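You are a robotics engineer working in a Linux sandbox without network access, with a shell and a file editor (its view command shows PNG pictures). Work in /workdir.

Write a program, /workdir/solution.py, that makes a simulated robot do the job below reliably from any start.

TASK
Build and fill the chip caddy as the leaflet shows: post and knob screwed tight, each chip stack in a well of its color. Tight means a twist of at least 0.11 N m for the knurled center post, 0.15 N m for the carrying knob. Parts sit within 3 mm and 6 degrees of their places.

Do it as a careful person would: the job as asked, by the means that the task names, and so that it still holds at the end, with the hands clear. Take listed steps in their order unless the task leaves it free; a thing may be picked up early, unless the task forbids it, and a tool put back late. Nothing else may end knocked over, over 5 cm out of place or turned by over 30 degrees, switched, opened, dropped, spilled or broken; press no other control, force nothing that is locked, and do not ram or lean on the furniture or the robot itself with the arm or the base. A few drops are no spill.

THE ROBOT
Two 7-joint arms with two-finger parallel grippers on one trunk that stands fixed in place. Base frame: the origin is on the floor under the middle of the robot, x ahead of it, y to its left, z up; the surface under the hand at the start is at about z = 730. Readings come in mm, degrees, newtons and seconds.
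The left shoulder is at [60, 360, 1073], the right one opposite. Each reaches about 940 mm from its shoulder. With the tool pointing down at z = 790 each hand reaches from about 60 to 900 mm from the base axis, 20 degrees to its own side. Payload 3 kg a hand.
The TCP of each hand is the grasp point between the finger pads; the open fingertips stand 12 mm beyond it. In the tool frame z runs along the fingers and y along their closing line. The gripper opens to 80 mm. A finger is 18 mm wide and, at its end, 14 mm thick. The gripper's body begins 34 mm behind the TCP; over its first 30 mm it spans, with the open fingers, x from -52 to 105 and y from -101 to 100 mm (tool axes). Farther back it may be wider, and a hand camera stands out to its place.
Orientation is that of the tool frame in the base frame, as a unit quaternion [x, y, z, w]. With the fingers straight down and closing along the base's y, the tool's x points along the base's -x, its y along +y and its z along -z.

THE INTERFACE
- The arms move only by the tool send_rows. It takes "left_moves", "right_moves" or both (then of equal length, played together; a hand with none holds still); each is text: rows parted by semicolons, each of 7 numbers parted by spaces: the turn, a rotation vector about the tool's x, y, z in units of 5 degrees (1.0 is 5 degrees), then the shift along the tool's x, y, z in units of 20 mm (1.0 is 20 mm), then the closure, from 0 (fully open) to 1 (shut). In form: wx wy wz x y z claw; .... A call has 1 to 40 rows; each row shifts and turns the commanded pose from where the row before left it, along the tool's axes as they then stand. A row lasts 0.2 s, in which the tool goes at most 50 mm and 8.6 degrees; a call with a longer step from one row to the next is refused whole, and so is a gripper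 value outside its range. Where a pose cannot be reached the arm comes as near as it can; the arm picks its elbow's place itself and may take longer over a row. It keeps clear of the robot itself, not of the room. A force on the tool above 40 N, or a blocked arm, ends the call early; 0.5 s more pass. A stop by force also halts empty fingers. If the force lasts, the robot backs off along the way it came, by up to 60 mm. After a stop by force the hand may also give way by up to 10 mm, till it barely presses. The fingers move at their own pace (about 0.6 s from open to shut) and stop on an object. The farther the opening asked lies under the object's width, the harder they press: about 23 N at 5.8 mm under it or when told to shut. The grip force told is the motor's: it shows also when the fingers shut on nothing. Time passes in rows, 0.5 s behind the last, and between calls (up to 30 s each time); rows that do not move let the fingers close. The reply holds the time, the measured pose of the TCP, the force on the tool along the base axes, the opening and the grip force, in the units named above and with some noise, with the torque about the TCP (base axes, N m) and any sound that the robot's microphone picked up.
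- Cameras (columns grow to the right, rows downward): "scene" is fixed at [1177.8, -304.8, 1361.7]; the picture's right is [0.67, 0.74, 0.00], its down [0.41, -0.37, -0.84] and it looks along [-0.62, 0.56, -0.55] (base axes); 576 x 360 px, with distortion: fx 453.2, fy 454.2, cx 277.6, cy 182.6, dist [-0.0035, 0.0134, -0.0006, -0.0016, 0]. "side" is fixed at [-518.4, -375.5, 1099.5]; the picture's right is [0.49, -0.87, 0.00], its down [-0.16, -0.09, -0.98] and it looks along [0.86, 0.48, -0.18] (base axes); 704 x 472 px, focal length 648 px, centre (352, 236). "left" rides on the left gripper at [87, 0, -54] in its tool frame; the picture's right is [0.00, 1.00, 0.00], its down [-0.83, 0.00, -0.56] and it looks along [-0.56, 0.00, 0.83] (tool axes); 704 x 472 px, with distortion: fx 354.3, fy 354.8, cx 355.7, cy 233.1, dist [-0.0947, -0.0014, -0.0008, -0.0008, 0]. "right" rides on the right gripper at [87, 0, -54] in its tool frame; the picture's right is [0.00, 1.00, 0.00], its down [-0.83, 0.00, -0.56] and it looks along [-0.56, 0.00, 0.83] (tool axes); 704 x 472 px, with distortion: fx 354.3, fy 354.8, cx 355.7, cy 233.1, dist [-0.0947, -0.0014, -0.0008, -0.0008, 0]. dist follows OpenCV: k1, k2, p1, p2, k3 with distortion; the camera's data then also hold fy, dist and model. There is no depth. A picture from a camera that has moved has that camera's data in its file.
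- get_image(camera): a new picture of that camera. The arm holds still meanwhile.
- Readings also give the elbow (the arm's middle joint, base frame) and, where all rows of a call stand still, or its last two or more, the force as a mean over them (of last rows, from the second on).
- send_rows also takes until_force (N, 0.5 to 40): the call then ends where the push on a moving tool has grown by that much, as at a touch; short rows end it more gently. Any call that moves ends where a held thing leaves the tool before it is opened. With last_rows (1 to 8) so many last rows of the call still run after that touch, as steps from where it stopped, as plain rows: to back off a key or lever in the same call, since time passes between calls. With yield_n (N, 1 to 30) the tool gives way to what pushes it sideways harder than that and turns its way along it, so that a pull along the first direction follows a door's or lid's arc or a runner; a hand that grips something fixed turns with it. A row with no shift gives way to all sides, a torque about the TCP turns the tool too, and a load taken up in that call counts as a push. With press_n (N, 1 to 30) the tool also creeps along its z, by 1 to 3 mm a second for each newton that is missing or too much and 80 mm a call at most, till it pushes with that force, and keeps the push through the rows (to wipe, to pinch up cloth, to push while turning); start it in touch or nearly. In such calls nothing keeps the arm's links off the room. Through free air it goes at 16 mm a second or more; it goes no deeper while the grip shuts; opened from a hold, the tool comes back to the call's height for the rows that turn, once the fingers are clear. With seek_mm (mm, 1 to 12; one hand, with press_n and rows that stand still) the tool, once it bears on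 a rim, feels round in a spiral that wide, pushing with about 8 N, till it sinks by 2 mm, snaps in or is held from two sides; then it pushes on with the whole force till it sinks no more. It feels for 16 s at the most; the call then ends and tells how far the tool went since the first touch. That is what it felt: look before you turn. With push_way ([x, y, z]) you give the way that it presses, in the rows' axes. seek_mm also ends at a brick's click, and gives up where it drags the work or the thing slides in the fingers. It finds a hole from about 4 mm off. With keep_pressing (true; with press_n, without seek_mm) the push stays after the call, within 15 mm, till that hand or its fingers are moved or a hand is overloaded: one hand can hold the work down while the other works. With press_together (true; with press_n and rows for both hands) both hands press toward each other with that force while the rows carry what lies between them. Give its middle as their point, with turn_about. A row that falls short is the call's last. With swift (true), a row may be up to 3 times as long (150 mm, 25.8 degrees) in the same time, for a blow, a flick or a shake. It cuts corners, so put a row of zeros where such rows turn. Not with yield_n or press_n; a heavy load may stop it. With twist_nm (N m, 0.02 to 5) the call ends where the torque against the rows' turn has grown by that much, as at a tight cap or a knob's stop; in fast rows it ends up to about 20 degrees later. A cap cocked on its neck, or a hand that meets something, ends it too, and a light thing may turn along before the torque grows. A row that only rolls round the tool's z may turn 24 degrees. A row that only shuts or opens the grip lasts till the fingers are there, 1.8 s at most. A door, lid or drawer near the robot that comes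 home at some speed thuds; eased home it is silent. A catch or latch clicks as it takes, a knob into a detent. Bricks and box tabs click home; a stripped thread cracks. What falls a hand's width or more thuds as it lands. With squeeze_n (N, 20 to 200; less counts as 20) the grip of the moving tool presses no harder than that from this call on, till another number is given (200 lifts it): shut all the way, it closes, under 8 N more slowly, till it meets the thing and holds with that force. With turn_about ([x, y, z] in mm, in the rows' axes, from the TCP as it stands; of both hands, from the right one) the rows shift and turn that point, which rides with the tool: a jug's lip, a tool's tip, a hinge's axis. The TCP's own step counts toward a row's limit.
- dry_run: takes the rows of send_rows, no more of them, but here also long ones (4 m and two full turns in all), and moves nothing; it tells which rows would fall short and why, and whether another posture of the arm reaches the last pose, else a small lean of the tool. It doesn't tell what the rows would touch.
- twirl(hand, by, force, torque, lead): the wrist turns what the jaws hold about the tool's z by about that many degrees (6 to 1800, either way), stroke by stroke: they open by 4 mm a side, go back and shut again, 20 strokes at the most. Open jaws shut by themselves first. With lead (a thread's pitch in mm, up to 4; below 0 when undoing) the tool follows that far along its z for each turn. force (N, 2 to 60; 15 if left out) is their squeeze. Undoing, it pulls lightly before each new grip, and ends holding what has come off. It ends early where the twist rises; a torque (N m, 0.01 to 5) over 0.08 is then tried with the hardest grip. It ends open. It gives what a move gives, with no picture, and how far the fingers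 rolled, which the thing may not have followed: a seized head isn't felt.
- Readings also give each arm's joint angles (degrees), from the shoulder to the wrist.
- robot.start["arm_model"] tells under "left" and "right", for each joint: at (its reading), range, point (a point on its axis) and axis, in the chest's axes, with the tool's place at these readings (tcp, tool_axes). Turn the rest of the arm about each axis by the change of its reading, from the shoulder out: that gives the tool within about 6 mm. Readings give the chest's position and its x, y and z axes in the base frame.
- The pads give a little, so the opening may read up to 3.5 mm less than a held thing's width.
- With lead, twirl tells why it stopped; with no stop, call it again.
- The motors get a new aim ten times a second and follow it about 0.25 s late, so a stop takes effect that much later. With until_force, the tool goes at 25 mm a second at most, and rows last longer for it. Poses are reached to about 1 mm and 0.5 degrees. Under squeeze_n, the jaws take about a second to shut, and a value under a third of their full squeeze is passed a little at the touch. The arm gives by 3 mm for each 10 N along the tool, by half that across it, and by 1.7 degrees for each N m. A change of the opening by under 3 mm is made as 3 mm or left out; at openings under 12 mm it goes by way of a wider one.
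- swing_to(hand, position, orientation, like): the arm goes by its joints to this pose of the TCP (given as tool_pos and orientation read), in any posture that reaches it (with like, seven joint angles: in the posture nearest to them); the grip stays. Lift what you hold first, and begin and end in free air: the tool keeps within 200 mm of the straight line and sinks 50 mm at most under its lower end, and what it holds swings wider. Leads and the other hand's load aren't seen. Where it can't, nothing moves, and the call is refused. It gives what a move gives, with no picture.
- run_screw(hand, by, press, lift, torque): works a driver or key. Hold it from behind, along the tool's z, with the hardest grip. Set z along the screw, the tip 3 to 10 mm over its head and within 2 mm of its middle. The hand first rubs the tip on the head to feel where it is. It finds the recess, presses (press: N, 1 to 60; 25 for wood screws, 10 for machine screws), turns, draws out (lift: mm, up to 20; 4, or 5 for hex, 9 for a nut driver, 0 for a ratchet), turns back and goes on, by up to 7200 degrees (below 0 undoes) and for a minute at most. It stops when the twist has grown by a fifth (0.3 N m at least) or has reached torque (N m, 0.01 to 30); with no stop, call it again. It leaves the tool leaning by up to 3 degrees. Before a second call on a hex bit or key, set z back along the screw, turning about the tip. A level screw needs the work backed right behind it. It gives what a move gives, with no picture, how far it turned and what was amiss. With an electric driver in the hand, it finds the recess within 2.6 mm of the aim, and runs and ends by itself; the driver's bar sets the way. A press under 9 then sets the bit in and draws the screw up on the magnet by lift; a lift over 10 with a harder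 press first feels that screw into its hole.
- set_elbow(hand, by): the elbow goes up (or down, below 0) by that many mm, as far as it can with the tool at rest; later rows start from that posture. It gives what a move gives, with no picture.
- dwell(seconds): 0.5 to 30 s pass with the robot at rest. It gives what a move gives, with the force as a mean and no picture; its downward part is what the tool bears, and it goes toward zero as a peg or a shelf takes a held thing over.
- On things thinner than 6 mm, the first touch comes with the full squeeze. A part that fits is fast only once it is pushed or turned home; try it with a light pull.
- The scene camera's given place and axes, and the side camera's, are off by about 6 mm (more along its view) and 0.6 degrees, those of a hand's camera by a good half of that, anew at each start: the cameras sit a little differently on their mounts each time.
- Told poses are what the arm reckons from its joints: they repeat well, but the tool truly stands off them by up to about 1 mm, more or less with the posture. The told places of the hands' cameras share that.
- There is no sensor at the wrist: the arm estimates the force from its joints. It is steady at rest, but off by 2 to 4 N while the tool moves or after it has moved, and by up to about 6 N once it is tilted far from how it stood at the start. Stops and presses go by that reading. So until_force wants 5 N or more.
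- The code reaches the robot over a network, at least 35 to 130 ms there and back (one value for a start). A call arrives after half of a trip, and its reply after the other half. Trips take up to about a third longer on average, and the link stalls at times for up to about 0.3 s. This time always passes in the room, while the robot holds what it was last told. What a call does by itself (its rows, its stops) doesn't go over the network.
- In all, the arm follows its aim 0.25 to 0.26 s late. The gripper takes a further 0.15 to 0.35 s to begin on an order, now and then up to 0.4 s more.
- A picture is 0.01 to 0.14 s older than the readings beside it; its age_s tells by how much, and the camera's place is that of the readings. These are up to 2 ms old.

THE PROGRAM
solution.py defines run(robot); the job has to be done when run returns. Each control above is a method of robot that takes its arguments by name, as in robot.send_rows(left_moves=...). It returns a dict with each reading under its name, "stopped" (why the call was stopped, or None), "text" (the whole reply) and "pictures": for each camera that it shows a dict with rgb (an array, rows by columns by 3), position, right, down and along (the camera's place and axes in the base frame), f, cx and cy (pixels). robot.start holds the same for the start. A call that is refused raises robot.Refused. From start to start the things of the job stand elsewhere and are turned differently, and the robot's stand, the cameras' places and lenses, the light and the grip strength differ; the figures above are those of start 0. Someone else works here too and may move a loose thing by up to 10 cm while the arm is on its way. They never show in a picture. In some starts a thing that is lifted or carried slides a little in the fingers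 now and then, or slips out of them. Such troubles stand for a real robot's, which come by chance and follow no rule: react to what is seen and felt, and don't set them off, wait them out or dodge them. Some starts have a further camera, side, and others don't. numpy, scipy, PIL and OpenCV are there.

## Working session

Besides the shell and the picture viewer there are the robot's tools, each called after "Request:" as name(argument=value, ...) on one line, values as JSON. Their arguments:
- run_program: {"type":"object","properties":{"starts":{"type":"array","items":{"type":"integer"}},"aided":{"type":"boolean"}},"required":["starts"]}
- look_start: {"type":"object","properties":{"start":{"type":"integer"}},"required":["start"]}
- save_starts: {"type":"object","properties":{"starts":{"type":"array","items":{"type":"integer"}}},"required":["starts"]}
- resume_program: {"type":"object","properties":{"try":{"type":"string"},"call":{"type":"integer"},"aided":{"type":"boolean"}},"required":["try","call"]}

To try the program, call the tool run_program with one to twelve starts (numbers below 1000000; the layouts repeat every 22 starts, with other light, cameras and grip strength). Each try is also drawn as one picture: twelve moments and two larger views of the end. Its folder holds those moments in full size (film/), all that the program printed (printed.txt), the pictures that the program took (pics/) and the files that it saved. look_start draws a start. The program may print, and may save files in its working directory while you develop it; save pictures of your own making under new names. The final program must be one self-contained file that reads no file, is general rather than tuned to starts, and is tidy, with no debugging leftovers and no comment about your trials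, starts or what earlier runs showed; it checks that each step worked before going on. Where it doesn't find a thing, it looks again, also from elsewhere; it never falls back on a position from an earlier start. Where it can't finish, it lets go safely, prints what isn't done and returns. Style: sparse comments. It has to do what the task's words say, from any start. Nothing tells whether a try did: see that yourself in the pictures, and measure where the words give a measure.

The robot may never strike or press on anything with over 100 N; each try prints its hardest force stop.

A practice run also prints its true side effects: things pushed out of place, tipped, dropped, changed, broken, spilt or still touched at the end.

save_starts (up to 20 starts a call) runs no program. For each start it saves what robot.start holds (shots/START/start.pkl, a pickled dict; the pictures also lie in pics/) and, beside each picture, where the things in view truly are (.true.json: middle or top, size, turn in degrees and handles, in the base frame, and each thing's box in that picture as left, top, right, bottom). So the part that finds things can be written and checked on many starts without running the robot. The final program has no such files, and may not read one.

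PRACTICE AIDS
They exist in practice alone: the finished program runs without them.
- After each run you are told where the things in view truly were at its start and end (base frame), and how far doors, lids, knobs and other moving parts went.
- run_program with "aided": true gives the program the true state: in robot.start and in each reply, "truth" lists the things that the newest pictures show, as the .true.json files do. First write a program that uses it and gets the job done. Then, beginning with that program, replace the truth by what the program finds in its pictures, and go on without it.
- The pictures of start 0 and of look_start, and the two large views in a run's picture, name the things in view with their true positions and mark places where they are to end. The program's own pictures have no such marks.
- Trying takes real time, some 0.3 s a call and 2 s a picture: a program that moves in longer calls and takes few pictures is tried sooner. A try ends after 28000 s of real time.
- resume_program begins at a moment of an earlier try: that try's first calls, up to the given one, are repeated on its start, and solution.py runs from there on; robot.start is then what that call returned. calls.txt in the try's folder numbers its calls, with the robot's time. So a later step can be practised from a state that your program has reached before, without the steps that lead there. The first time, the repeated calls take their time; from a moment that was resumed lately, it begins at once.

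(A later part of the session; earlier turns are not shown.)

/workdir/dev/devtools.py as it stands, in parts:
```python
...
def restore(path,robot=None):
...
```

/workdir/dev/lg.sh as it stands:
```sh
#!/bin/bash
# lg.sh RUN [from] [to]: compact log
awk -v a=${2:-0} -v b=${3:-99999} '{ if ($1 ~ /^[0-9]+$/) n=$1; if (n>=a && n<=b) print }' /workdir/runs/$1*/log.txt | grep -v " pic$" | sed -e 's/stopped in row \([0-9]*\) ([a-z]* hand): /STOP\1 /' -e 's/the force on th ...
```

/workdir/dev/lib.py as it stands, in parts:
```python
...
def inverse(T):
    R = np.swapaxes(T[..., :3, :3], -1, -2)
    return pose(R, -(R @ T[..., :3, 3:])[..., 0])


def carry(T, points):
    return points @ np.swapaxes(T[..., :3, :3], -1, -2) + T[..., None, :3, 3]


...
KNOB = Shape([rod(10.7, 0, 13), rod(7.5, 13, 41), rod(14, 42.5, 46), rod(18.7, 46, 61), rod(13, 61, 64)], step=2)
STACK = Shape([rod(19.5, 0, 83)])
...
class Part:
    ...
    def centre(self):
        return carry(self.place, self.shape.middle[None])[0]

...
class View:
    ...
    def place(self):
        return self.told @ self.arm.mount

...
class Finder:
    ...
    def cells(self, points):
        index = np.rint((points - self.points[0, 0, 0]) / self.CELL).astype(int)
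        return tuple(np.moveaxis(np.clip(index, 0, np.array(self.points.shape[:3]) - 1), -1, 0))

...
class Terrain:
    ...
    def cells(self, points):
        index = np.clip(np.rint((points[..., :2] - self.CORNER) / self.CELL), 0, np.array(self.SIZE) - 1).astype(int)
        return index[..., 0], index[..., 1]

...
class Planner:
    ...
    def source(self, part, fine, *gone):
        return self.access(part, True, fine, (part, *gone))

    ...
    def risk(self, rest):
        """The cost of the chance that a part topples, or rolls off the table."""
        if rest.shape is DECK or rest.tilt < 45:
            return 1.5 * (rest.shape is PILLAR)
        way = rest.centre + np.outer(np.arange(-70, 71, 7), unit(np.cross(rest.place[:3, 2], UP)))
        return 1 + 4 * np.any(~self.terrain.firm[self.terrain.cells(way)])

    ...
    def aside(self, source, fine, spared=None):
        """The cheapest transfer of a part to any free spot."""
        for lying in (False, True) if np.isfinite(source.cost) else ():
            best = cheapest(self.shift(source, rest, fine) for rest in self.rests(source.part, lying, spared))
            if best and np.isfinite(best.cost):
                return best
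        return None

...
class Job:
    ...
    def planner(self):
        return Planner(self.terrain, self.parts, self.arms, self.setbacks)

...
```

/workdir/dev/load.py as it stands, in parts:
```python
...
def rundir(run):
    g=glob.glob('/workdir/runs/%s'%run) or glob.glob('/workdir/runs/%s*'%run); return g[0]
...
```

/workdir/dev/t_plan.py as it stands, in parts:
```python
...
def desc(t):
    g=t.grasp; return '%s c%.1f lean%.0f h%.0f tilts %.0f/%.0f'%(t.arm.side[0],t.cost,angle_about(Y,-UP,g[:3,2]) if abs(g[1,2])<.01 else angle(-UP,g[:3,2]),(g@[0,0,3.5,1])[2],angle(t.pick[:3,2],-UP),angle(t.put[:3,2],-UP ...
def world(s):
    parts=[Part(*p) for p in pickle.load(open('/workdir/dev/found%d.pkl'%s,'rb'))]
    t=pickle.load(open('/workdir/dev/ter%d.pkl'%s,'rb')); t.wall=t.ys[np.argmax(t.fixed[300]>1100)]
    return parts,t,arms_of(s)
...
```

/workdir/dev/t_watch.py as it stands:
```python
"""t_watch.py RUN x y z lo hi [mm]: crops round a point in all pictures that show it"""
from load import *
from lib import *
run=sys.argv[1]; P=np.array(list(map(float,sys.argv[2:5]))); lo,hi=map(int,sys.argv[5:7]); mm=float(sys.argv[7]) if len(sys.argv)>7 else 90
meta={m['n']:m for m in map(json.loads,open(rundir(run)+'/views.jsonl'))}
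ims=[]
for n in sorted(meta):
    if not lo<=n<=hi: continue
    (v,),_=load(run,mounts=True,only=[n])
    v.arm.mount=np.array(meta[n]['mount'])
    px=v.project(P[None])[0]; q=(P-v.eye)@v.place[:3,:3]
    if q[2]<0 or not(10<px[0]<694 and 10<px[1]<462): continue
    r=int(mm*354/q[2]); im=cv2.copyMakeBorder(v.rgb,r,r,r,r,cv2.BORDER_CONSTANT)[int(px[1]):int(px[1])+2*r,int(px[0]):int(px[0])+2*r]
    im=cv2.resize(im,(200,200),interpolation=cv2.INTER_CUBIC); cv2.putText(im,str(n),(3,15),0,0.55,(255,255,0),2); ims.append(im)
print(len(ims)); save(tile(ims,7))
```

View /workdir/runs/041_start92/watch.png

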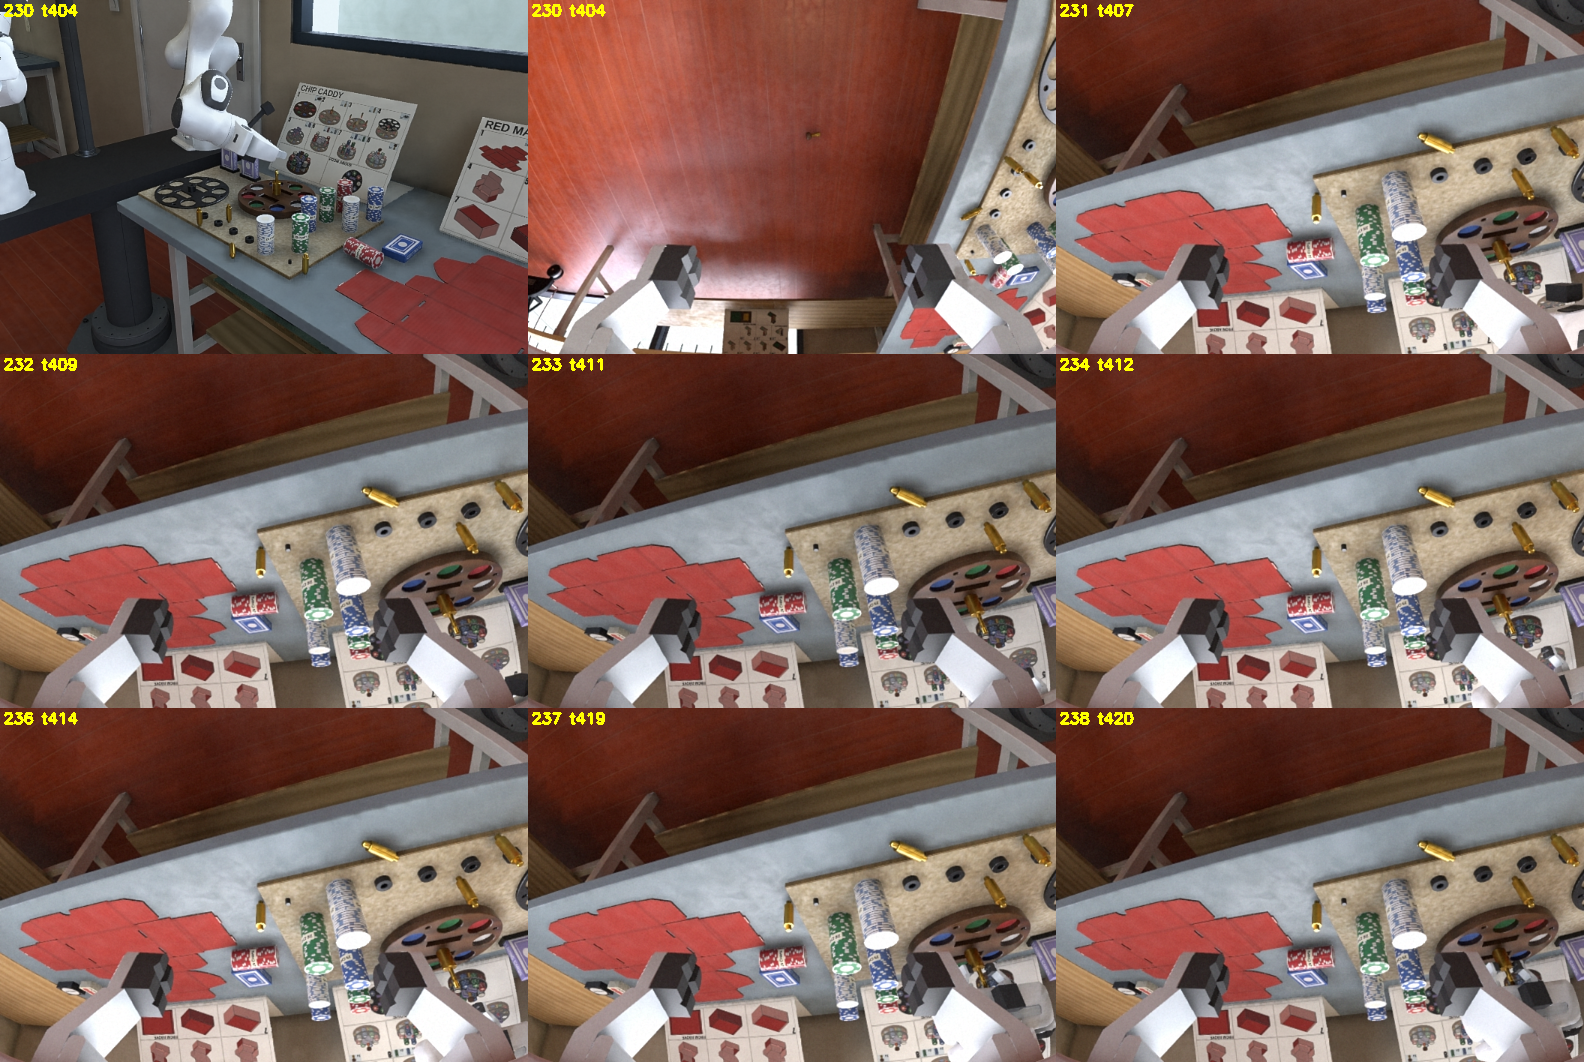

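```bash
cd /workdir/dev; export OMP_NUM_THREADS=1; cat t_plan.py | head -50; cat > t_prec.py <<'EOF'
from load import *
from lib import *
import devtools as D
seen={}
for f in sorted(glob.glob('/workdir/runs/0[23]*_start*/ck50.pkl')):
    s=int(re.search(r'start(\d+)',f).group(1)); seen[s%22]=f
print(sorted(seen))
for k,f in sorted(seen.items()):
    try: job=D.restore(f)
    except Exception as e: print(k,'ERR',e); continue
    t=job.terrain; edge=cv2.distanceTransform(t.firm.astype(np.uint8),cv2.DIST_L2,5)*t.CELL
    for p in job.parts[1:]:
        if p.tilt>5:
            under=t.cells(p.body)
            print(k,p.name,p.centre,'tilt %.0f'%p.tilt,'low %.1f'%(p.lowest-job.ground),'edge %.0f'%edge[t.cells(p.centre)],'straddle',np.ptp(t.level[under])>1,'risk',job.planner.risk(p))
EOF
python3 t_prec.py
```

```text
from load import *
from lib import *
import time
def arms_of(s):
    st=pickle.load(open('/workdir/shots/%d/start.pkl'%(s%22),'rb')); return [Arm(None,x,st) for x in('left','right')]
def desc(t):
    g=t.grasp; return '%s c%.1f lean%.0f h%.0f tilts %.0f/%.0f'%(t.arm.side[0],t.cost,angle_about(Y,-UP,g[:3,2]) if abs(g[1,2])<.01 else angle(-UP,g[:3,2]),(g@[0,0,3.5,1])[2],angle(t.pick[:3,2],-UP),angle(t.put[:3,2],-UP))
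def world(s):
    parts=[Part(*p) for p in pickle.load(open('/workdir/dev/found%d.pkl'%s,'rb'))]
    t=pickle.load(open('/workdir/dev/ter%d.pkl'%s,'rb')); t.wall=t.ys[np.argmax(t.fixed[300]>1100)]
    return parts,t,arms_of(s)
if __name__=='__main__':
  for s in [int(a) for a in sys.argv[1:]] or STARTS:
    parts,ter,arms=world(s); T=parts[0].place; parts[0].seat=np.eye(4); print('==',s)
    st=lambda *k:[(c+' stack',pose(p=a-8.4*UP)) for c,a in WELLS if c in k]
    steps=[[('post',pose(p=(0,0,5)))],[('pillar',pose(p=a-8*UP)) for a in SOCKETS],[('plate',pose(p=35*UP))],[('deck',pose(p=a-8.4*UP)) for a in POCKETS],st('red','white'),st('blue','green'),[('knob',pose(p=63*UP))]]
    t=time.time(); line=''
    for step in steps:
        seats=[Part(n,T@l,l) for n,l in step]; n=0
        while seats and n<12:
            n+=1; t0=time.time()
            cand=[p for p in parts if p.seat is None and any(p.name==x.name for x in seats)]
            try: x=Planner(ter,parts,arms,0).next_move(cand,seats)
            except Trouble as e:
                print('   FAIL',e,[p.centre.round() for p in cand]); parts=[p for p in parts if p not in cand]; break
            if x.cost>6 or x.target.seat is None: print('  ',x.part.name,x.part.centre.round(),'t%.0f'%x.part.tilt,desc(x),'->','seat' if x.target.seat is not None else '%s t%.0f'%(x.target.centre.round(),x.target.tilt),'%.0fs'%(time.time()-t0))
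            else: line+=' %s:%.1f%s'%(x.part.name[:3],x.cost,x.arm.side[0])
            with open('/tmp/joints.txt','a') as f: print(s,x.part.name[:3],*x.pick_joints.round(),*x.put_joints.round(),file=f)
            x.part.place=x.target.place; x.part.seat=x.target.seat
            if x.target in seats: seats.remove(x.target)
    print('  ',line,'%.0fs'%(time.time()-t),flush=True)
[1, 2, 3, 4, 5, 6, 7, 8, 9, 11, 12, 14, 15, 16, 17, 18, 19, 20, 21]
1 knob [835.9 -39.7 751.8] tilt 70 low 0.0 edge 74 straddle True risk 1
1 post [757.4 -35.5 751.4] tilt 74 low 0.0 edge 78 straddle True risk 1
1 pillar [716.  -29.9 746.3] tilt 90 low 9.0 edge 84 straddle True risk 1
2 white stack [ 608.3 -150.5  750.4] tilt 90 low 0.0 edge 28 straddle False risk 1
2 pillar [ 697.6 -114.2  737.6] tilt 90 low 0.0 edge 48 straddle False risk 1
3 white stack [ 762.2 -103.6  750. ] tilt 90 low 0.0 edge 21 straddle False risk 1
3 knob [864.4 -10.  752. ] tilt 69 low 0.0 edge 81 straddle True risk 1
3 post [749.6  24.3 751.3] tilt 90 low 9.0 edge 139 straddle False risk 1
3 pillar [627.7 -75.3 737.3] tilt 90 low 0.0 edge 36 straddle False risk 5
4 red stack [916.5 132.8 749.8] tilt 90 low 0.0 edge 41 straddle False risk 1
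4 knob [830.4 -62.1 751.4] tilt 70 low 0.0 edge 50 straddle True risk 1
4 post [670.3 -98.  742.1] tilt 90 low 0.0 edge 18 straddle False risk 5
4 pillar [689.6 -59.1 739.8] tilt 99 low 0.0 edge 54 straddle True risk 1
5 knob [860.  127.5 751.1] tilt 93 low 0.0 edge 80 straddle True risk 1
5 post [771.9  86.4 751.5] tilt 90 low 9.0 edge 100 straddle True risk 1
5 pillar [670.7  66.8 746.5] tilt 90 low 9.0 edge 80 straddle True risk 1
6 knob [809.   21.7 755.5] tilt 80 low 9.0 edge 132 straddle False risk 1
6 post [724.5  22.9 751. ] tilt 90 low 9.0 edge 134 straddle False risk 1
6 pillar [597.6 -59.8 737.1] tilt 90 low 0.0 edge 52 straddle True risk 1
6 pillar [657.  -60.3 737.1] tilt 90 low 0.0 edge 52 straddle True risk 1
7 knob [763. -20. 755.] tilt 80 low 9.0 edge 94 straddle True risk 1
7 post [649.1  15.3 752.2] tilt 87 low 9.0 edge 130 straddle False risk 1
8 knob [740.3  14.8 750.8] tilt 92 low 0.0 edge 78 straddle True risk 1
8 post [767.9  46.1 751.7] tilt 90 low 9.0 edge 110 straddle True risk 1
8 pillar [519.2  -9.9 737.7] tilt 90 low 0.0 edge 52 straddle True risk 1
9 blue stack [917.9 365.4 751. ] tilt 90 low 0.0 edge 42 straddle False risk 1
9 post [610.2  53.6 752.1] tilt 90 low 9.0 edge 116 straddle False risk 1
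9 pillar [615.2  -9.8 738.2] tilt 90 low 0.0 edge 52 straddle True risk 1
11 blue stack [925.4 311.9 749.5] tilt 90 low 0.0 edge 30 straddle False risk 1
11 knob [857.  -45.9 751.3] tilt 69 low 0.0 edge 68 straddle True risk 1
11 post [756.  -36.6 741.7] tilt 90 low 0.0 edge 78 straddle True risk 1
11 pillar [650.7 -61.  736.8] tilt 90 low 0.0 edge 52 straddle True risk 1
12 knob [735.8   9.4 755.2] tilt 80 low 9.0 edge 122 straddle False risk 1
12 post [570.1 -91.2 741.7] tilt 90 low 0.0 edge 22 straddle False risk 5
12 pillar [505.4 -59.8 737.9] tilt 94 low 0.0 edge 52 straddle True risk 1
12 pillar [772.8 -59.9 736.8] tilt 90 low 0.0 edge 52 straddle True risk 1
12 pillar [621.6 -66.7 736.8] tilt 90 low 0.0 edge 46 straddle False risk 1
14 blue stack [807.6 363.3 773.9] tilt 45 low 0.0 edge 4 straddle True risk 1
14 white stack [914.8 224.5 762.9] tilt 109 low 0.0 edge 21 straddle False risk 1
14 knob [521.9 -42.4 749.8] tilt 91 low 0.0 edge 68 straddle True risk 1
14 post [635.3 -38.1 751.5] tilt 90 low 9.0 edge 74 straddle True risk 1
15 green stack [ 690.3 -106.9  751.5] tilt 90 low 0.0 edge 18 straddle False risk 5
15 blue stack [855.6 381.3 751.5] tilt 90 low 0.0 edge 89 straddle False risk 1
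15 deck [278.2 382.4 750.7] tilt 78 low 0.0 edge 0 straddle False risk 0.0
15 knob [865.9  57.1 753.4] tilt 69 low 0.0 edge 75 straddle True risk 1
15 post [563.4  21.4 752.7] tilt 90 low 9.0 edge 134 straddle False risk 1
15 pillar [536.1 -65.  738.7] tilt 90 low 0.0 edge 46 straddle True risk 1
16 knob [613.2 116.4 757.9] tilt 88 low 9.0 edge 128 straddle False risk 1
16 post [628.9  60.5 742.4] tilt 90 low 0.0 edge 72 straddle True risk 1
16 pillar [746.7  38.8 737.5] tilt 90 low 0.0 edge 50 straddle True risk 1
17 blue stack [927.5 374.5 749.1] tilt 90 low 0.0 edge 51 straddle False risk 5
17 deck [307.1 401.3 744.2] tilt 85 low 0.0 edge 0 straddle True risk 0.0
17 knob [830.9   5.2 750.9] tilt 69 low 0.0 edge 70 straddle True risk 1
17 post [612.6  60.5 750.3] tilt 90 low 9.0 edge 124 straddle False risk 1
17 pillar [688.5 -14.  736.3] tilt 90 low 0.0 edge 50 straddle False risk 5
18 green stack [ 674.7 -149.3  750. ] tilt 90 low 0.0 edge 21 straddle False risk 1
18 deck [315.3 287.8 781.8] tilt 17 low 0.0 edge 61 straddle True risk 0.0
18 knob [578.  -23.3 759.6] tilt 93 low 9.0 edge 138 straddle False risk 1
18 post [595.2 -89.3 751.2] tilt 90 low 9.0 edge 72 straddle True risk 1
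18 pillar [ 524.5 -111.2  738.3] tilt 94 low 0.0 edge 50 straddle True risk 1
18 pillar [ 806.2 -112.   737.2] tilt 90 low 0.0 edge 52 straddle True risk 1
19 blue stack [ 634.6 -102.3  749.9] tilt 90 low 0.0 edge 3 straddle False risk 5
19 deck [318.4 348.1 746.1] tilt 86 low 0.0 edge 0 straddle True risk 0.0
19 knob [808.5 -16.6 755.6] tilt 81 low 9.0 edge 96 straddle True risk 1
19 post [699.8  25.6 751.1] tilt 90 low 9.0 edge 138 straddle False risk 1
19 pillar [698.  -66.8 737.1] tilt 90 low 0.0 edge 46 straddle False risk 1
20 white stack [748.4   0.5 749.9] tilt 90 low 0.0 edge 21 straddle False risk 1
20 post [739.7 112.2 751.1] tilt 90 low 9.0 edge 126 straddle False risk 1
21 blue stack [930.1 310.4 749.6] tilt 90 low 0.0 edge 17 straddle False risk 5
21 white stack [ 790.1 -105.   749.6] tilt 90 low 0.0 edge 17 straddle False risk 5
21 knob [875.    2.1 751.3] tilt 70 low 0.0 edge 67 straddle True risk 1
21 post [506.  -57.4 741.8] tilt 90 low 0.0 edge 52 straddle False risk 5
21 pillar [597.2 -21.4 745.8] tilt 90 low 9.0 edge 88 straddle True risk 1
```

```bash
cd /workdir/dev; export OMP_NUM_THREADS=1; cat > t_prec.py <<'EOF'
from load import *
from lib import *
import devtools as D, t_plan
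def show(k,parts,t,ground):
    on=(t.level>t.level.min()+1).astype(np.uint8)
    sd=(cv2.distanceTransform(on,cv2.DIST_L2,5)-cv2.distanceTransform(1-on,cv2.DIST_L2,5))*t.CELL
    edge=cv2.distanceTransform(t.firm.astype(np.uint8),cv2.DIST_L2,5)*t.CELL
    for p in parts[1:]:
        if p.tilt>5 and p.shape in (KNOB,STACK):
            b=p.body; under=t.cells(b)
            if np.ptp(t.level[under])<1: continue
            head=b[carry(inverse(p.place),b)[:,2]>45]; h=head[head[:,2].argmin()]
            foot=b[carry(inverse(p.place),b)[:,2]<14]; f=foot[foot[:,2].argmin()]
            print(k,p.name,p.centre,'tilt %.0f'%p.tilt,'head z %.1f in %.1f'%(h[2]-ground,sd[t.cells(h)]),'foot z %.1f in %.1f'%(f[2]-ground,sd[t.cells(f)]),'edge %.0f'%edge[t.cells(p.centre)],'axis',p.place[:2,2])
for f in sorted(glob.glob('/workdir/runs/0[23]*_start*/ck50.pkl'),key=lambda f:int(re.search(r'start(\d+)',f).group(1))%22):
    s=int(re.search(r'start(\d+)',f).group(1)); job=D.restore(f); show('%d/%d'%(s%22,s),job.parts,job.terrain,job.ground)
for s in (22,32,35):
    parts,t,_=t_plan.world(s); show('%d/%d'%(s%22,s),parts,t,t.level.min())
EOF
python3 t_prec.py
```

```text
1/45 knob [835.9 -39.7 751.8] tilt 70 head z 8.5 in 10.0 foot z -0.0 in -26.0 edge 74 axis [0.6 0.7]
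3/47 knob [864.2 -10.4 752.7] tilt 69 head z 9.0 in 4.0 foot z -0.0 in -16.0 edge 81 axis [-0.4 -0.9]
3/69 knob [864.4 -10.  752. ] tilt 69 head z 9.0 in 2.0 foot z -0.0 in -20.0 edge 81 axis [-0.4 -0.9]
4/92 knob [830.4 -62.1 751.4] tilt 70 head z 8.3 in -2.0 foot z -0.0 in -46.0 edge 50 axis [0.2 0.9]
4/48 knob [831.1 -62.  751. ] tilt 70 head z 8.2 in 2.0 foot z -0.0 in -46.0 edge 51 axis [0.2 0.9]
5/49 knob [860.  127.5 751.1] tilt 93 head z 0.0 in -26.0 foot z 10.7 in 24.0 edge 80 axis [1. 0.]
7/51 knob [763. -20. 755.] tilt 80 head z 9.3 in 26.0 foot z 9.0 in -6.0 edge 94 axis [-0.7  0.6]
8/52 knob [740.3  14.8 750.8] tilt 92 head z -0.0 in -28.0 foot z 9.9 in 22.0 edge 78 axis [-0.1 -1. ]
11/55 knob [857.  -45.9 751.3] tilt 69 head z 8.7 in 6.0 foot z 0.0 in -36.0 edge 68 axis [-0.3  0.9]
14/58 blue stack [807.6 363.3 773.9] tilt 45 head z 32.3 in -56.0 foot z 0.0 in -24.0 edge 4 axis [0.  0.7]
14/58 knob [521.9 -42.4 749.8] tilt 91 head z -0.0 in -38.0 foot z 8.5 in 10.0 edge 68 axis [ 0.4 -0.9]
15/81 knob [865.9  57.1 753.4] tilt 69 head z 8.9 in 6.0 foot z 0.0 in -32.0 edge 75 axis [-0.7  0.6]
15/59 knob [866.4  56.7 751.8] tilt 70 head z 8.4 in 6.0 foot z 0.0 in -30.0 edge 76 axis [-0.7  0.6]
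17/61 knob [830.9   5.2 750.9] tilt 69 head z 8.7 in 8.0 foot z 0.0 in -32.0 edge 70 axis [-0.6  0.7]
19/63 knob [808.5 -16.6 755.6] tilt 81 head z 9.0 in 14.0 foot z 9.6 in 20.0 edge 96 axis [-0.9 -0.3]
21/65 knob [875.    2.1 751.3] tilt 70 head z 8.5 in -2.0 foot z -0.0 in -42.0 edge 67 axis [-0.8 -0.4]
10/32 knob [814.3 -52.2 750.8] tilt 70 head z 8.5 in 8.0 foot z -0.0 in -40.0 edge 62 axis [0.1 0.9]
13/35 knob [805.1  -3.4 755.8] tilt 80 head z 9.4 in 18.0 foot z 9.0 in 42.0 edge 110 axis [-0.4 -0.9]
```

```bash
cd /workdir/dev; export OMP_NUM_THREADS=1; grep -H "^TAKE knob" ../runs/0{29,32,34,35,36}*/log.txt | cut -c9-140; cat > t_prec2.py <<'EOF'
from load import *
from lib import *
import devtools as D, t_plan, time
for run in ('029_start45','035_start69','036_start92','029_start48','034_start55','034_start81','032_start61','034_start65'):
    job=D.restore(rundir(run)+'/ck50.pkl'); knob=next(p for p in job.parts if p.name=='knob'); pl=job.planner; t=time.time()
    for fine in (False,True):
        src=pl.source(knob,fine); x=pl.aside(src,fine)
        print(run,fine,'source %.1f'%src.cost, x and (t_plan.desc(x),x.target.centre.round(),round(x.target.tilt)),'%.0fs'%(time.time()-t),flush=True)
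EOF
python3 t_prec2.py
```

```text
029_start45/log.txt:TAKE knob [838.5 -42.1 751.8] tilt69 right cost6.9 lean-100 h54 tilts 31/20 -> spot [440.   96.  755.7]
029_start45/log.txt:TAKE knob [438.5  94.5 755.8] tilt81 left cost4.7 lean-30 h51 tilts 51/30 -> seat [613.3 220.7 851.5]
029_start46/log.txt:TAKE knob [824.1 -48.  771.9] tilt0 right cost3.8 lean-30 h51 tilts 30/30 -> seat [587.5 152.4 851.9]
029_start47/log.txt:TAKE knob [864.5 -10.8 752.6] tilt69 right cost8.4 lean-12 h54 tilts 57/12 -> seat [591.9 196.9 853.1]
032_start58/log.txt:TAKE knob [526.3 -40.5 749.5] tilt90 right cost6.2 lean60 h51 tilts 30/60 -> seat [588.4 205.9 852.8]
032_start61/log.txt:TAKE knob [830.9   5.2 750.9] tilt69 left cost3.4 lean45 h51 tilts 24/45 -> seat [588.3 252.9 850.4]
032_start63/log.txt:TAKE knob [808.5 -16.6 755.6] tilt81 left cost4.8 lean60 h54 tilts 21/60 -> seat [588.1 201.6 852.9]
034_start55/log.txt:TAKE knob [857.  -45.9 751.3] tilt69 left cost18.3 lean38 h54 tilts 36/38 -> seat [587.1 203.3 851.4]
034_start65/log.txt:TAKE knob [873.8   4.6 751.4] tilt69 right cost7.1 lean-30 h51 tilts 39/30 -> seat [590.4 208.5 851.6]
034_start81/log.txt:TAKE knob [865.9  57.1 753.4] tilt69 left cost3.6 lean45 h51 tilts 24/45 -> seat [590.3 198.  853.2]
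034_start81/log.txt:TAKE knob [863.8  53.6 750.1] tilt69 left cost3.3 lean45 h54 tilts 24/45 -> seat [590.3 198.  853.2]
035_start49/log.txt:TAKE knob [860.  127.5 751.1] tilt93 left cost5.4 lean115 h27 tilts 22/35 -> spot [404.  120.  755.8]
035_start49/log.txt:TAKE knob [404.2 120.  753.1] tilt81 left cost2.9 lean-30 h51 tilts 51/30 -> seat [591.4 300.2 851.1]
035_start50/log.txt:TAKE knob [809.2  21.7 755.6] tilt81 left cost5.1 lean115 h54 tilts 34/35 -> spot [404.   24.  755.5]
035_start50/log.txt:TAKE knob [407.   24.6 752.5] tilt81 left cost4.5 lean-30 h54 tilts 51/30 -> seat [592.3 202.7 851. ]
035_start60/log.txt:TAKE knob [613.2 116.4 757.9] tilt88 left cost4.9 lean115 h27 tilts 28/35 -> spot [404.  120.  755.8]
035_start60/log.txt:TAKE knob [612.4 114.5 756.1] tilt81 left cost7.3 lean115 h27 tilts 35/35 -> spot [404.  120.  755.8]
035_start60/log.txt:TAKE knob [402.7 120.2 753. ] tilt82 left cost3.0 lean-30 h51 tilts 52/30 -> seat [588.2 305.6 852.3]
035_start69/log.txt:TAKE knob [865.  -10.4 751.8] tilt69 right cost8.3 lean-25 h51 tilts 44/25 -> seat [593.3 199.5 851.8]
035_start84/log.txt:TAKE knob [578.  -23.3 759.6] tilt93 left cost4.1 lean-90 h27 tilts 3/10 -> spot [428.  -12.  755.6]
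035_start84/log.txt:TAKE knob [426.6 -11.5 755.7] tilt80 left cost2.9 lean-30 h51 tilts 50/30 -> seat [586.9 153.6 851.8]
036_start51/log.txt:TAKE knob [763. -20. 755.] tilt80 left cost3.7 lean60 h54 tilts 20/60 -> seat [583.5 204.  851.2]
036_start52/log.txt:TAKE knob [740.3  14.8 750.8] tilt92 right cost5.7 lean-45 h54 tilts 47/45 -> spot [284. -24. 763.]
036_start52/log.txt:TAKE knob [285.3 -24.8 763. ] tilt0 left cost0.5 lean-15 h54 tilts 15/15 -> seat [594.2 254.8 852.6]
036_start53/log.txt:TAKE knob [824.1  53.  772.4] tilt0 left cost3.2 lean-15 h54 tilts 15/15 -> seat [590.2 252.  849.1]
036_start56/log.txt:TAKE knob [735.8   9.4 755.2] tilt80 left cost6.5 lean60 h54 tilts 25/60 -> seat [586.7 208.6 851.2]
036_start64/log.txt:TAKE knob [824.6 103.1 771.4] tilt0 left cost5.1 lean15 h54 tilts 15/15 -> spot [440.   24.  762.4]
036_start64/log.txt:TAKE knob [441.   24.8 762.4] tilt0 left cost0.4 lean0 h54 tilts 0/0 -> seat [588.8 306.1 850.8]
029_start45 False source inf None 0s
029_start45 True source 4.1 ('r c6.8 lean-100 h54 tilts 30/20', array([524.,  60., 756.]), 80) 1s
035_start69 False source 7.5 ('r c8.7 lean-30 h54 tilts 39/30', array([488., -84., 763.]), 0) 0s
035_start69 True source 7.7 ('r c8.6 lean-25 h54 tilts 44/25', array([488., -84., 763.]), 0) 1s
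036_start92 False source inf None 0s
036_start92 True source 8.3 ('r c11.2 lean-100 h27 tilts 30/20', array([632.,  48., 755.]), 80) 1s
029_start48 False source inf None 0s
029_start48 True source 8.3 ('r c11.2 lean-100 h27 tilts 30/20', array([632.,  48., 755.]), 80) 1s
034_start55 False source inf None 0s
034_start55 True source 12.7 ('r c15.2 lean-70 h54 tilts 21/10', array([608.,  48., 755.]), 80) 0s
034_start81 False source inf None 0s
034_start81 True source inf None 0s
032_start61 False source 6.4 ('l c8.1 lean-45 h51 tilts 27/45', array([284., -24., 762.]), 0) 0s
032_start61 True source 5.5 ('l c8.1 lean-52 h51 tilts 19/52', array([284., -24., 762.]), 0) 1s
034_start65 False source 6.2 ('r c7.6 lean-30 h51 tilts 40/30', array([536.,  60., 771.]), 0) 0s
034_start65 True source 8.8 ('r c10.6 lean-38 h51 tilts 34/38', array([536.,  60., 771.]), 0) 0s
```

```bash
cd /workdir/dev; export OMP_NUM_THREADS=1; W=150 ./lg.sh 036_start92 398 420 | cut -c1-150 | head -40; grep -n "white stack" ../runs/036_start92/log.txt | cut -c1-160; python3 t_watch.py 036_start92 284 -84 765 410 680 80
```

```text
 caddy base True q0.79 col0.42 c=[581.7 195.4 755.5] tilt0.0 moved=[ 0.2 -0.2 -0.1] 0.0deg err=
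 seated pillar True q0.71 col0.92 c=[496.7 155.5 778.2] tilt2.9 moved=[ 1.1 0.3 -0.1] 2.9deg err=
CHECKPOINT 398 clock 1020
TAKE white stack [745.2 -5.5 780.8] tilt0 left cost2.2 lean0 h70 tilts 0/0 -> spot [284. -84. 771.9]
 399 l n1 t713 p=[493. 154.4 880.4] F=[-4.2, -3.8, -0.6] w=80.0/0.1 (12s)
 400 l swing n0 t716 p=[745.1 -5.7 909.8] e=[ 344 248 1188] q=[ 16 56 21 60 -19 68 50] F=[-1.9, -0.4, -1.4] w=80.0/0.0 (4s)
 401 l n2 t717 p=[745.3 -5. 883.2] e=[ 348 247 1178] q=[ 16 57 21 60 -19 66 51] F=[-1.0, -2.0, 0.3] w=80.0/0.1 (1s)
 there white stack True q0.81 col0.84 c=[744.4 -6.2 780.9] tilt0.0 moved=[-0.8 -0.7 0. ] 0.0deg err=
 403 l n1 t718 p=[744.3 -6.5 883.4] F=[-2.3, -1.3, 0.9] w=49.0/0.1 (1s)
 404 l n20 U t723 p=[744.6 -5.8 811. ] F=[-1.6, -2.7, 1.6] w=49.0/0.0 (3s)
 405 l n1 t725 p=[743.6 -6.1 811.3] F=[-1.1, -1.6, 0.9] w=38.6/26.9 (3s)
 406 l n4 t726 p=[743.6 -6.7 845.3] e=[ 352 242 1161] q=[ 17 61 19 60 -19 63 51] F=[-2.1, -1.9, -3.2] w=38.6/27.4 (2s)
 load white stack True q0.67 col0.35 c=[743.9 -6.9 813.9] tilt0.6 moved=[-0.4 -0.1 -1. ] 0.4deg err=
 408 l n1 t728 p=[743.5 -6.4 854.9] F=[-1.7, -2.2, -5.0] w=38.6/26.5 (1s)
 409 l swing n0 t731 p=[283.7 -83.7 855.6] e=[ 214 268 1346] q=[ 10 22 50 136 -31 33 -5] F=[-1.2, -2.6, -2.3] w=38.6/26.8 (3s)
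 410 l n2 t732 p=[283.6 -84.1 827.1] e=[ 229 255 1332] q=[ 15 26 44 136 -38 30 0] F=[-2.9, -2.0, -1.3] w=38.6/26.9 (1s)
 load white stack True q0.83 col0.68 c=[283.6 -85.4 796.5] tilt0.3 moved=[ 0.5 -0.8 0.5] 0.1deg err=
 412 l n1 t733 p=[285.4 -84. 827.8] F=[-1.7, -1.8, -3.4] w=38.6/27.2 (1s)
 413 l n1 t734 p=[283.9 -83. 826.7] F=[-0.7, -2.1, -2.5] w=38.6/27.0 (1s)
 414 l n22 U t738 p=[284.9 -83. 802.9] F=[-0.9, -0.9, -2.4] w=38.6/26.9 STOP18 touch (4s)
 touch -0.1
 415 l n1 t739 p=[284.3 -83.2 802.7] F=[-0.3, -1.8, -0.3] w=44.5/0.0 (1s)
 416 l n5 t740 p=[284.9 -83. 872.8] e=[ 198 274 1356] q=[ 8 19 52 137 -28 34 -7] F=[-0.4, -1.2, -1.4] w=44.5/0.2 (1s)
 417 l n1 t742 p=[284.7 -83.1 872.8] F=[-0.6, -1.2, -1.2] w=79.6/0.0 (1s)
 there white stack True q0.70 col0.85 c=[285.1 -87.1 773.4] tilt5.0 moved=[ 0.9 -3.6 1.6] 5.0deg err=
CHECKPOINT 418 clock 1083
TAKE pillar [861.4 -0.8 755.9] tilt0 right cost13.0 lean58 h34 tilts 58/58 -> seat [621.9 109.3 778.3]
 419 l n2 t747 p=[285.1 -82.9 910.1] e=[ 165 284 1373] q=[ 2 12 60 138 -18 37 -14] F=[-1.7, -0.2, -1.4] w=79.6/0.0 (4s)
 420 l swing n0 t749 p=[ 329.5 360.1 1290. ] e=[-121 353 1345] q=[ -2 -48 1 128 1 101 -1] F=[-2.2, -0.6, 0.0] w=79.6/0.0 (3s)
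474:TAKE white stack [745.2  -5.5 780.8] tilt0 left cost2.2 lean0 h70 tilts 0/0 -> spot [284.  -84.  771.9]
479:   there white stack True q0.81 col0.84 c=[744.4  -6.2 780.9] tilt0.0 moved=[-0.8 -0.7  0. ] 0.0deg err=
485:   load white stack True q0.67 col0.35 c=[743.9  -6.9 813.9] tilt0.6 moved=[-0.4 -0.1 -1. ] 0.4deg err=
490:   load white stack True q0.83 col0.68 c=[283.6 -85.4 796.5] tilt0.3 moved=[ 0.5 -0.8  0.5] 0.1deg err=
499:   there white stack True q0.70 col0.85 c=[285.1 -87.1 773.4] tilt5.0 moved=[ 0.9 -3.6  1.6] 5.0deg err=
782:TAKE white stack [283.8 -88.1 773.6] tilt6 left cost1.6 lean15 h76 tilts 9/15 -> seat [503.4 190.9 793.9]
787:   there white stack True q0.75 col0.91 c=[285.  -87.1 773.5] tilt5.3 moved=[ 1.2  1.  -0.1] 1.9deg err=
793:   load white stack True q0.86 col0.64 c=[283.6 -83.4 806.4] tilt0.4 moved=[-0.6  2.8 -2.1] 5.7deg err=
798:   load white stack True q0.91 col0.61 c=[500.  191.9 867.1] tilt5.8 moved=[ 0.1 -0.1  0. ] 0.1deg err=
804:   load white stack True q0.85 col0.61 c=[500.8 190.8 866.1] tilt0.3 moved=[-0.3  0.1  0.3] 0.0deg err=
817:   seated white stack True q0.91 col0.41 c=[502.8 192.1 794.6] tilt0.6 moved=[1.5 1.1 2. ] 0.6deg err=
851:TAKE white stack [818.5 213.8 780.9] tilt0 left cost2.3 lean0 h70 tilts 0/0 -> seat [657.6 198.6 792. ]
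854:   there white stack True q0.86 col0.64 c=[817.1 213.  780.9] tilt0.0 moved=[-1.4 -0.8  0. ] 0.0deg err=
860:   load white stack True q0.67 col0.62 c=[816.6 212.4 815.3] tilt0.6 moved=[ 0.3 -1.  -0.5] 0.6deg err=
865:   load white stack True q0.85 col0.63 c=[657.9 197.9 866.8] tilt0.4 moved=[-0.5 -0.1 -0.3] 0.3deg err=
903:   seated white stack True q0.85 col0.66 c=[658.6 198.9 793.3] tilt0.7 moved=[ 1.7 -0.5  1.3] 0.7deg err=
13
```

View /workdir/v/m.png

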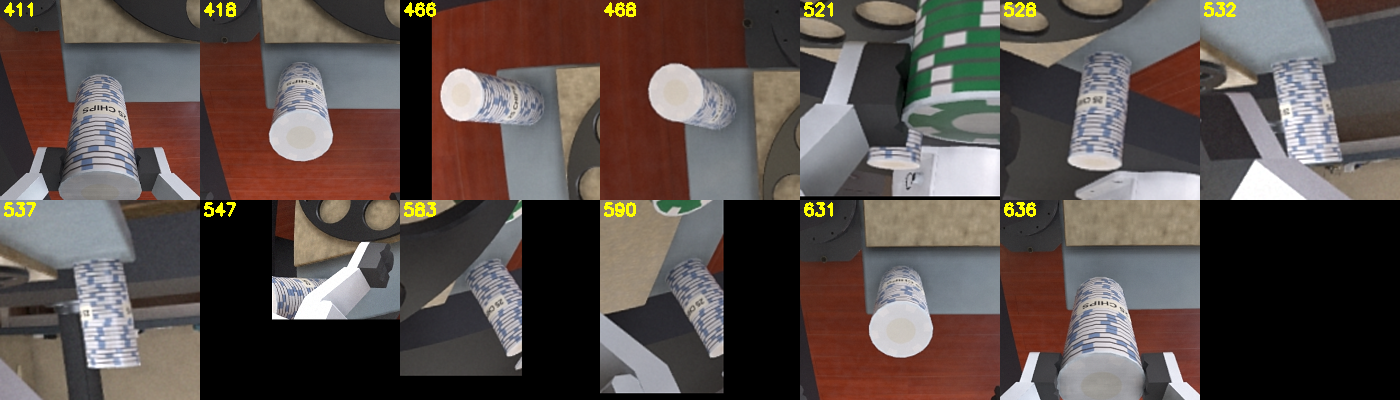

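```bash
cd /workdir/dev; export OMP_NUM_THREADS=1; cat > t_drift.py <<'EOF'
from load import *
from lib import *
for run in sys.argv[1:]:
    print(run); first=None; last=None
    for l in open(rundir(run)+'/fits.jsonl'):
        f=json.loads(l)
        if f['kind']=='caddy' and f['q']>0.4:
            T=np.array(f['place']); x=np.r_[T[:2,3],np.degrees(np.arctan2(T[1,0],T[0,0]))]
            if first is None: first=last=x
            if np.abs(x-last).max()>1.3: print('  ',f['views'][-1],f['name'],(x-first).round(1))
            last=x
    print('   end',(x-first).round(1))
EOF
python3 t_drift.py 036_start64 036_start53 035_start50 036_start51 036_start52 036_start56 035_start84 035_start49 035_start69
```

```text
036_start64
   182 base [ 1.2 -0.5  6.8]
   333 plate [   2.     0.2 -173.6]
   344 plate [1.8 0.9 6.4]
   end [1.8 0.8 6.5]
036_start53
   191 base [ 3.7 -1.4  1.6]
   291 base [ 3.7 -1.3  1.6]
   309 plate [   4.1   -1.5 -178.4]
   315 plate [ 4.  -2.   1.7]
   903 plate [ 5.5 -1.9  1.6]
   end [ 5.5 -1.9  1.6]
035_start50
   172 base [2.3 0.2 0.3]
   614 base [ 3.9 -1.1  0.5]
   658 plate [ 2.4 -1.1  0.4]
   677 plate [ 3.2 -2.   0.4]
   end [ 4.2 -2.2  0.4]
036_start51
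   95 base [-1.3  0.2  0.7]
   150 base [-1.5 -1.3  0.1]
   245 plate [  -1.8   -1.4 -179.8]
   258 plate [-0.8  0.1  0.3]
   end [-1.3 -1.5 -0. ]
036_start52
   289 plate [  -0.4    0.5 -179.6]
   300 plate [-0.8  0.1  0.4]
   343 plate [-0.9  0.   0.1]
   end [ 0.4 -0.6 -0.1]
036_start56
   292 plate [  -0.8    1.5 -179.8]
   303 plate [-1.1  2.1  0.1]
   end [-0.5  1.9 -0.3]
035_start84
   141 base [ 1.3 -0.6  1.4]
   285 plate [   0.7    0.1 -178.8]
   296 plate [ 0.7 -0.4  1.2]
   end [ 1.9 -1.4  0.7]
035_start49
   162 base [-1.8  0.1  0.3]
   266 plate [  -0.4    1.1 -179.6]
   277 plate [-0.4  0.9  0.3]
   end [-0.5  0.4  0.5]
035_start69
   304 plate [  1.3  -0.  180. ]
   315 plate [1.1 0.1 0.1]
   end [ 2.4 -1.   0.1]
```

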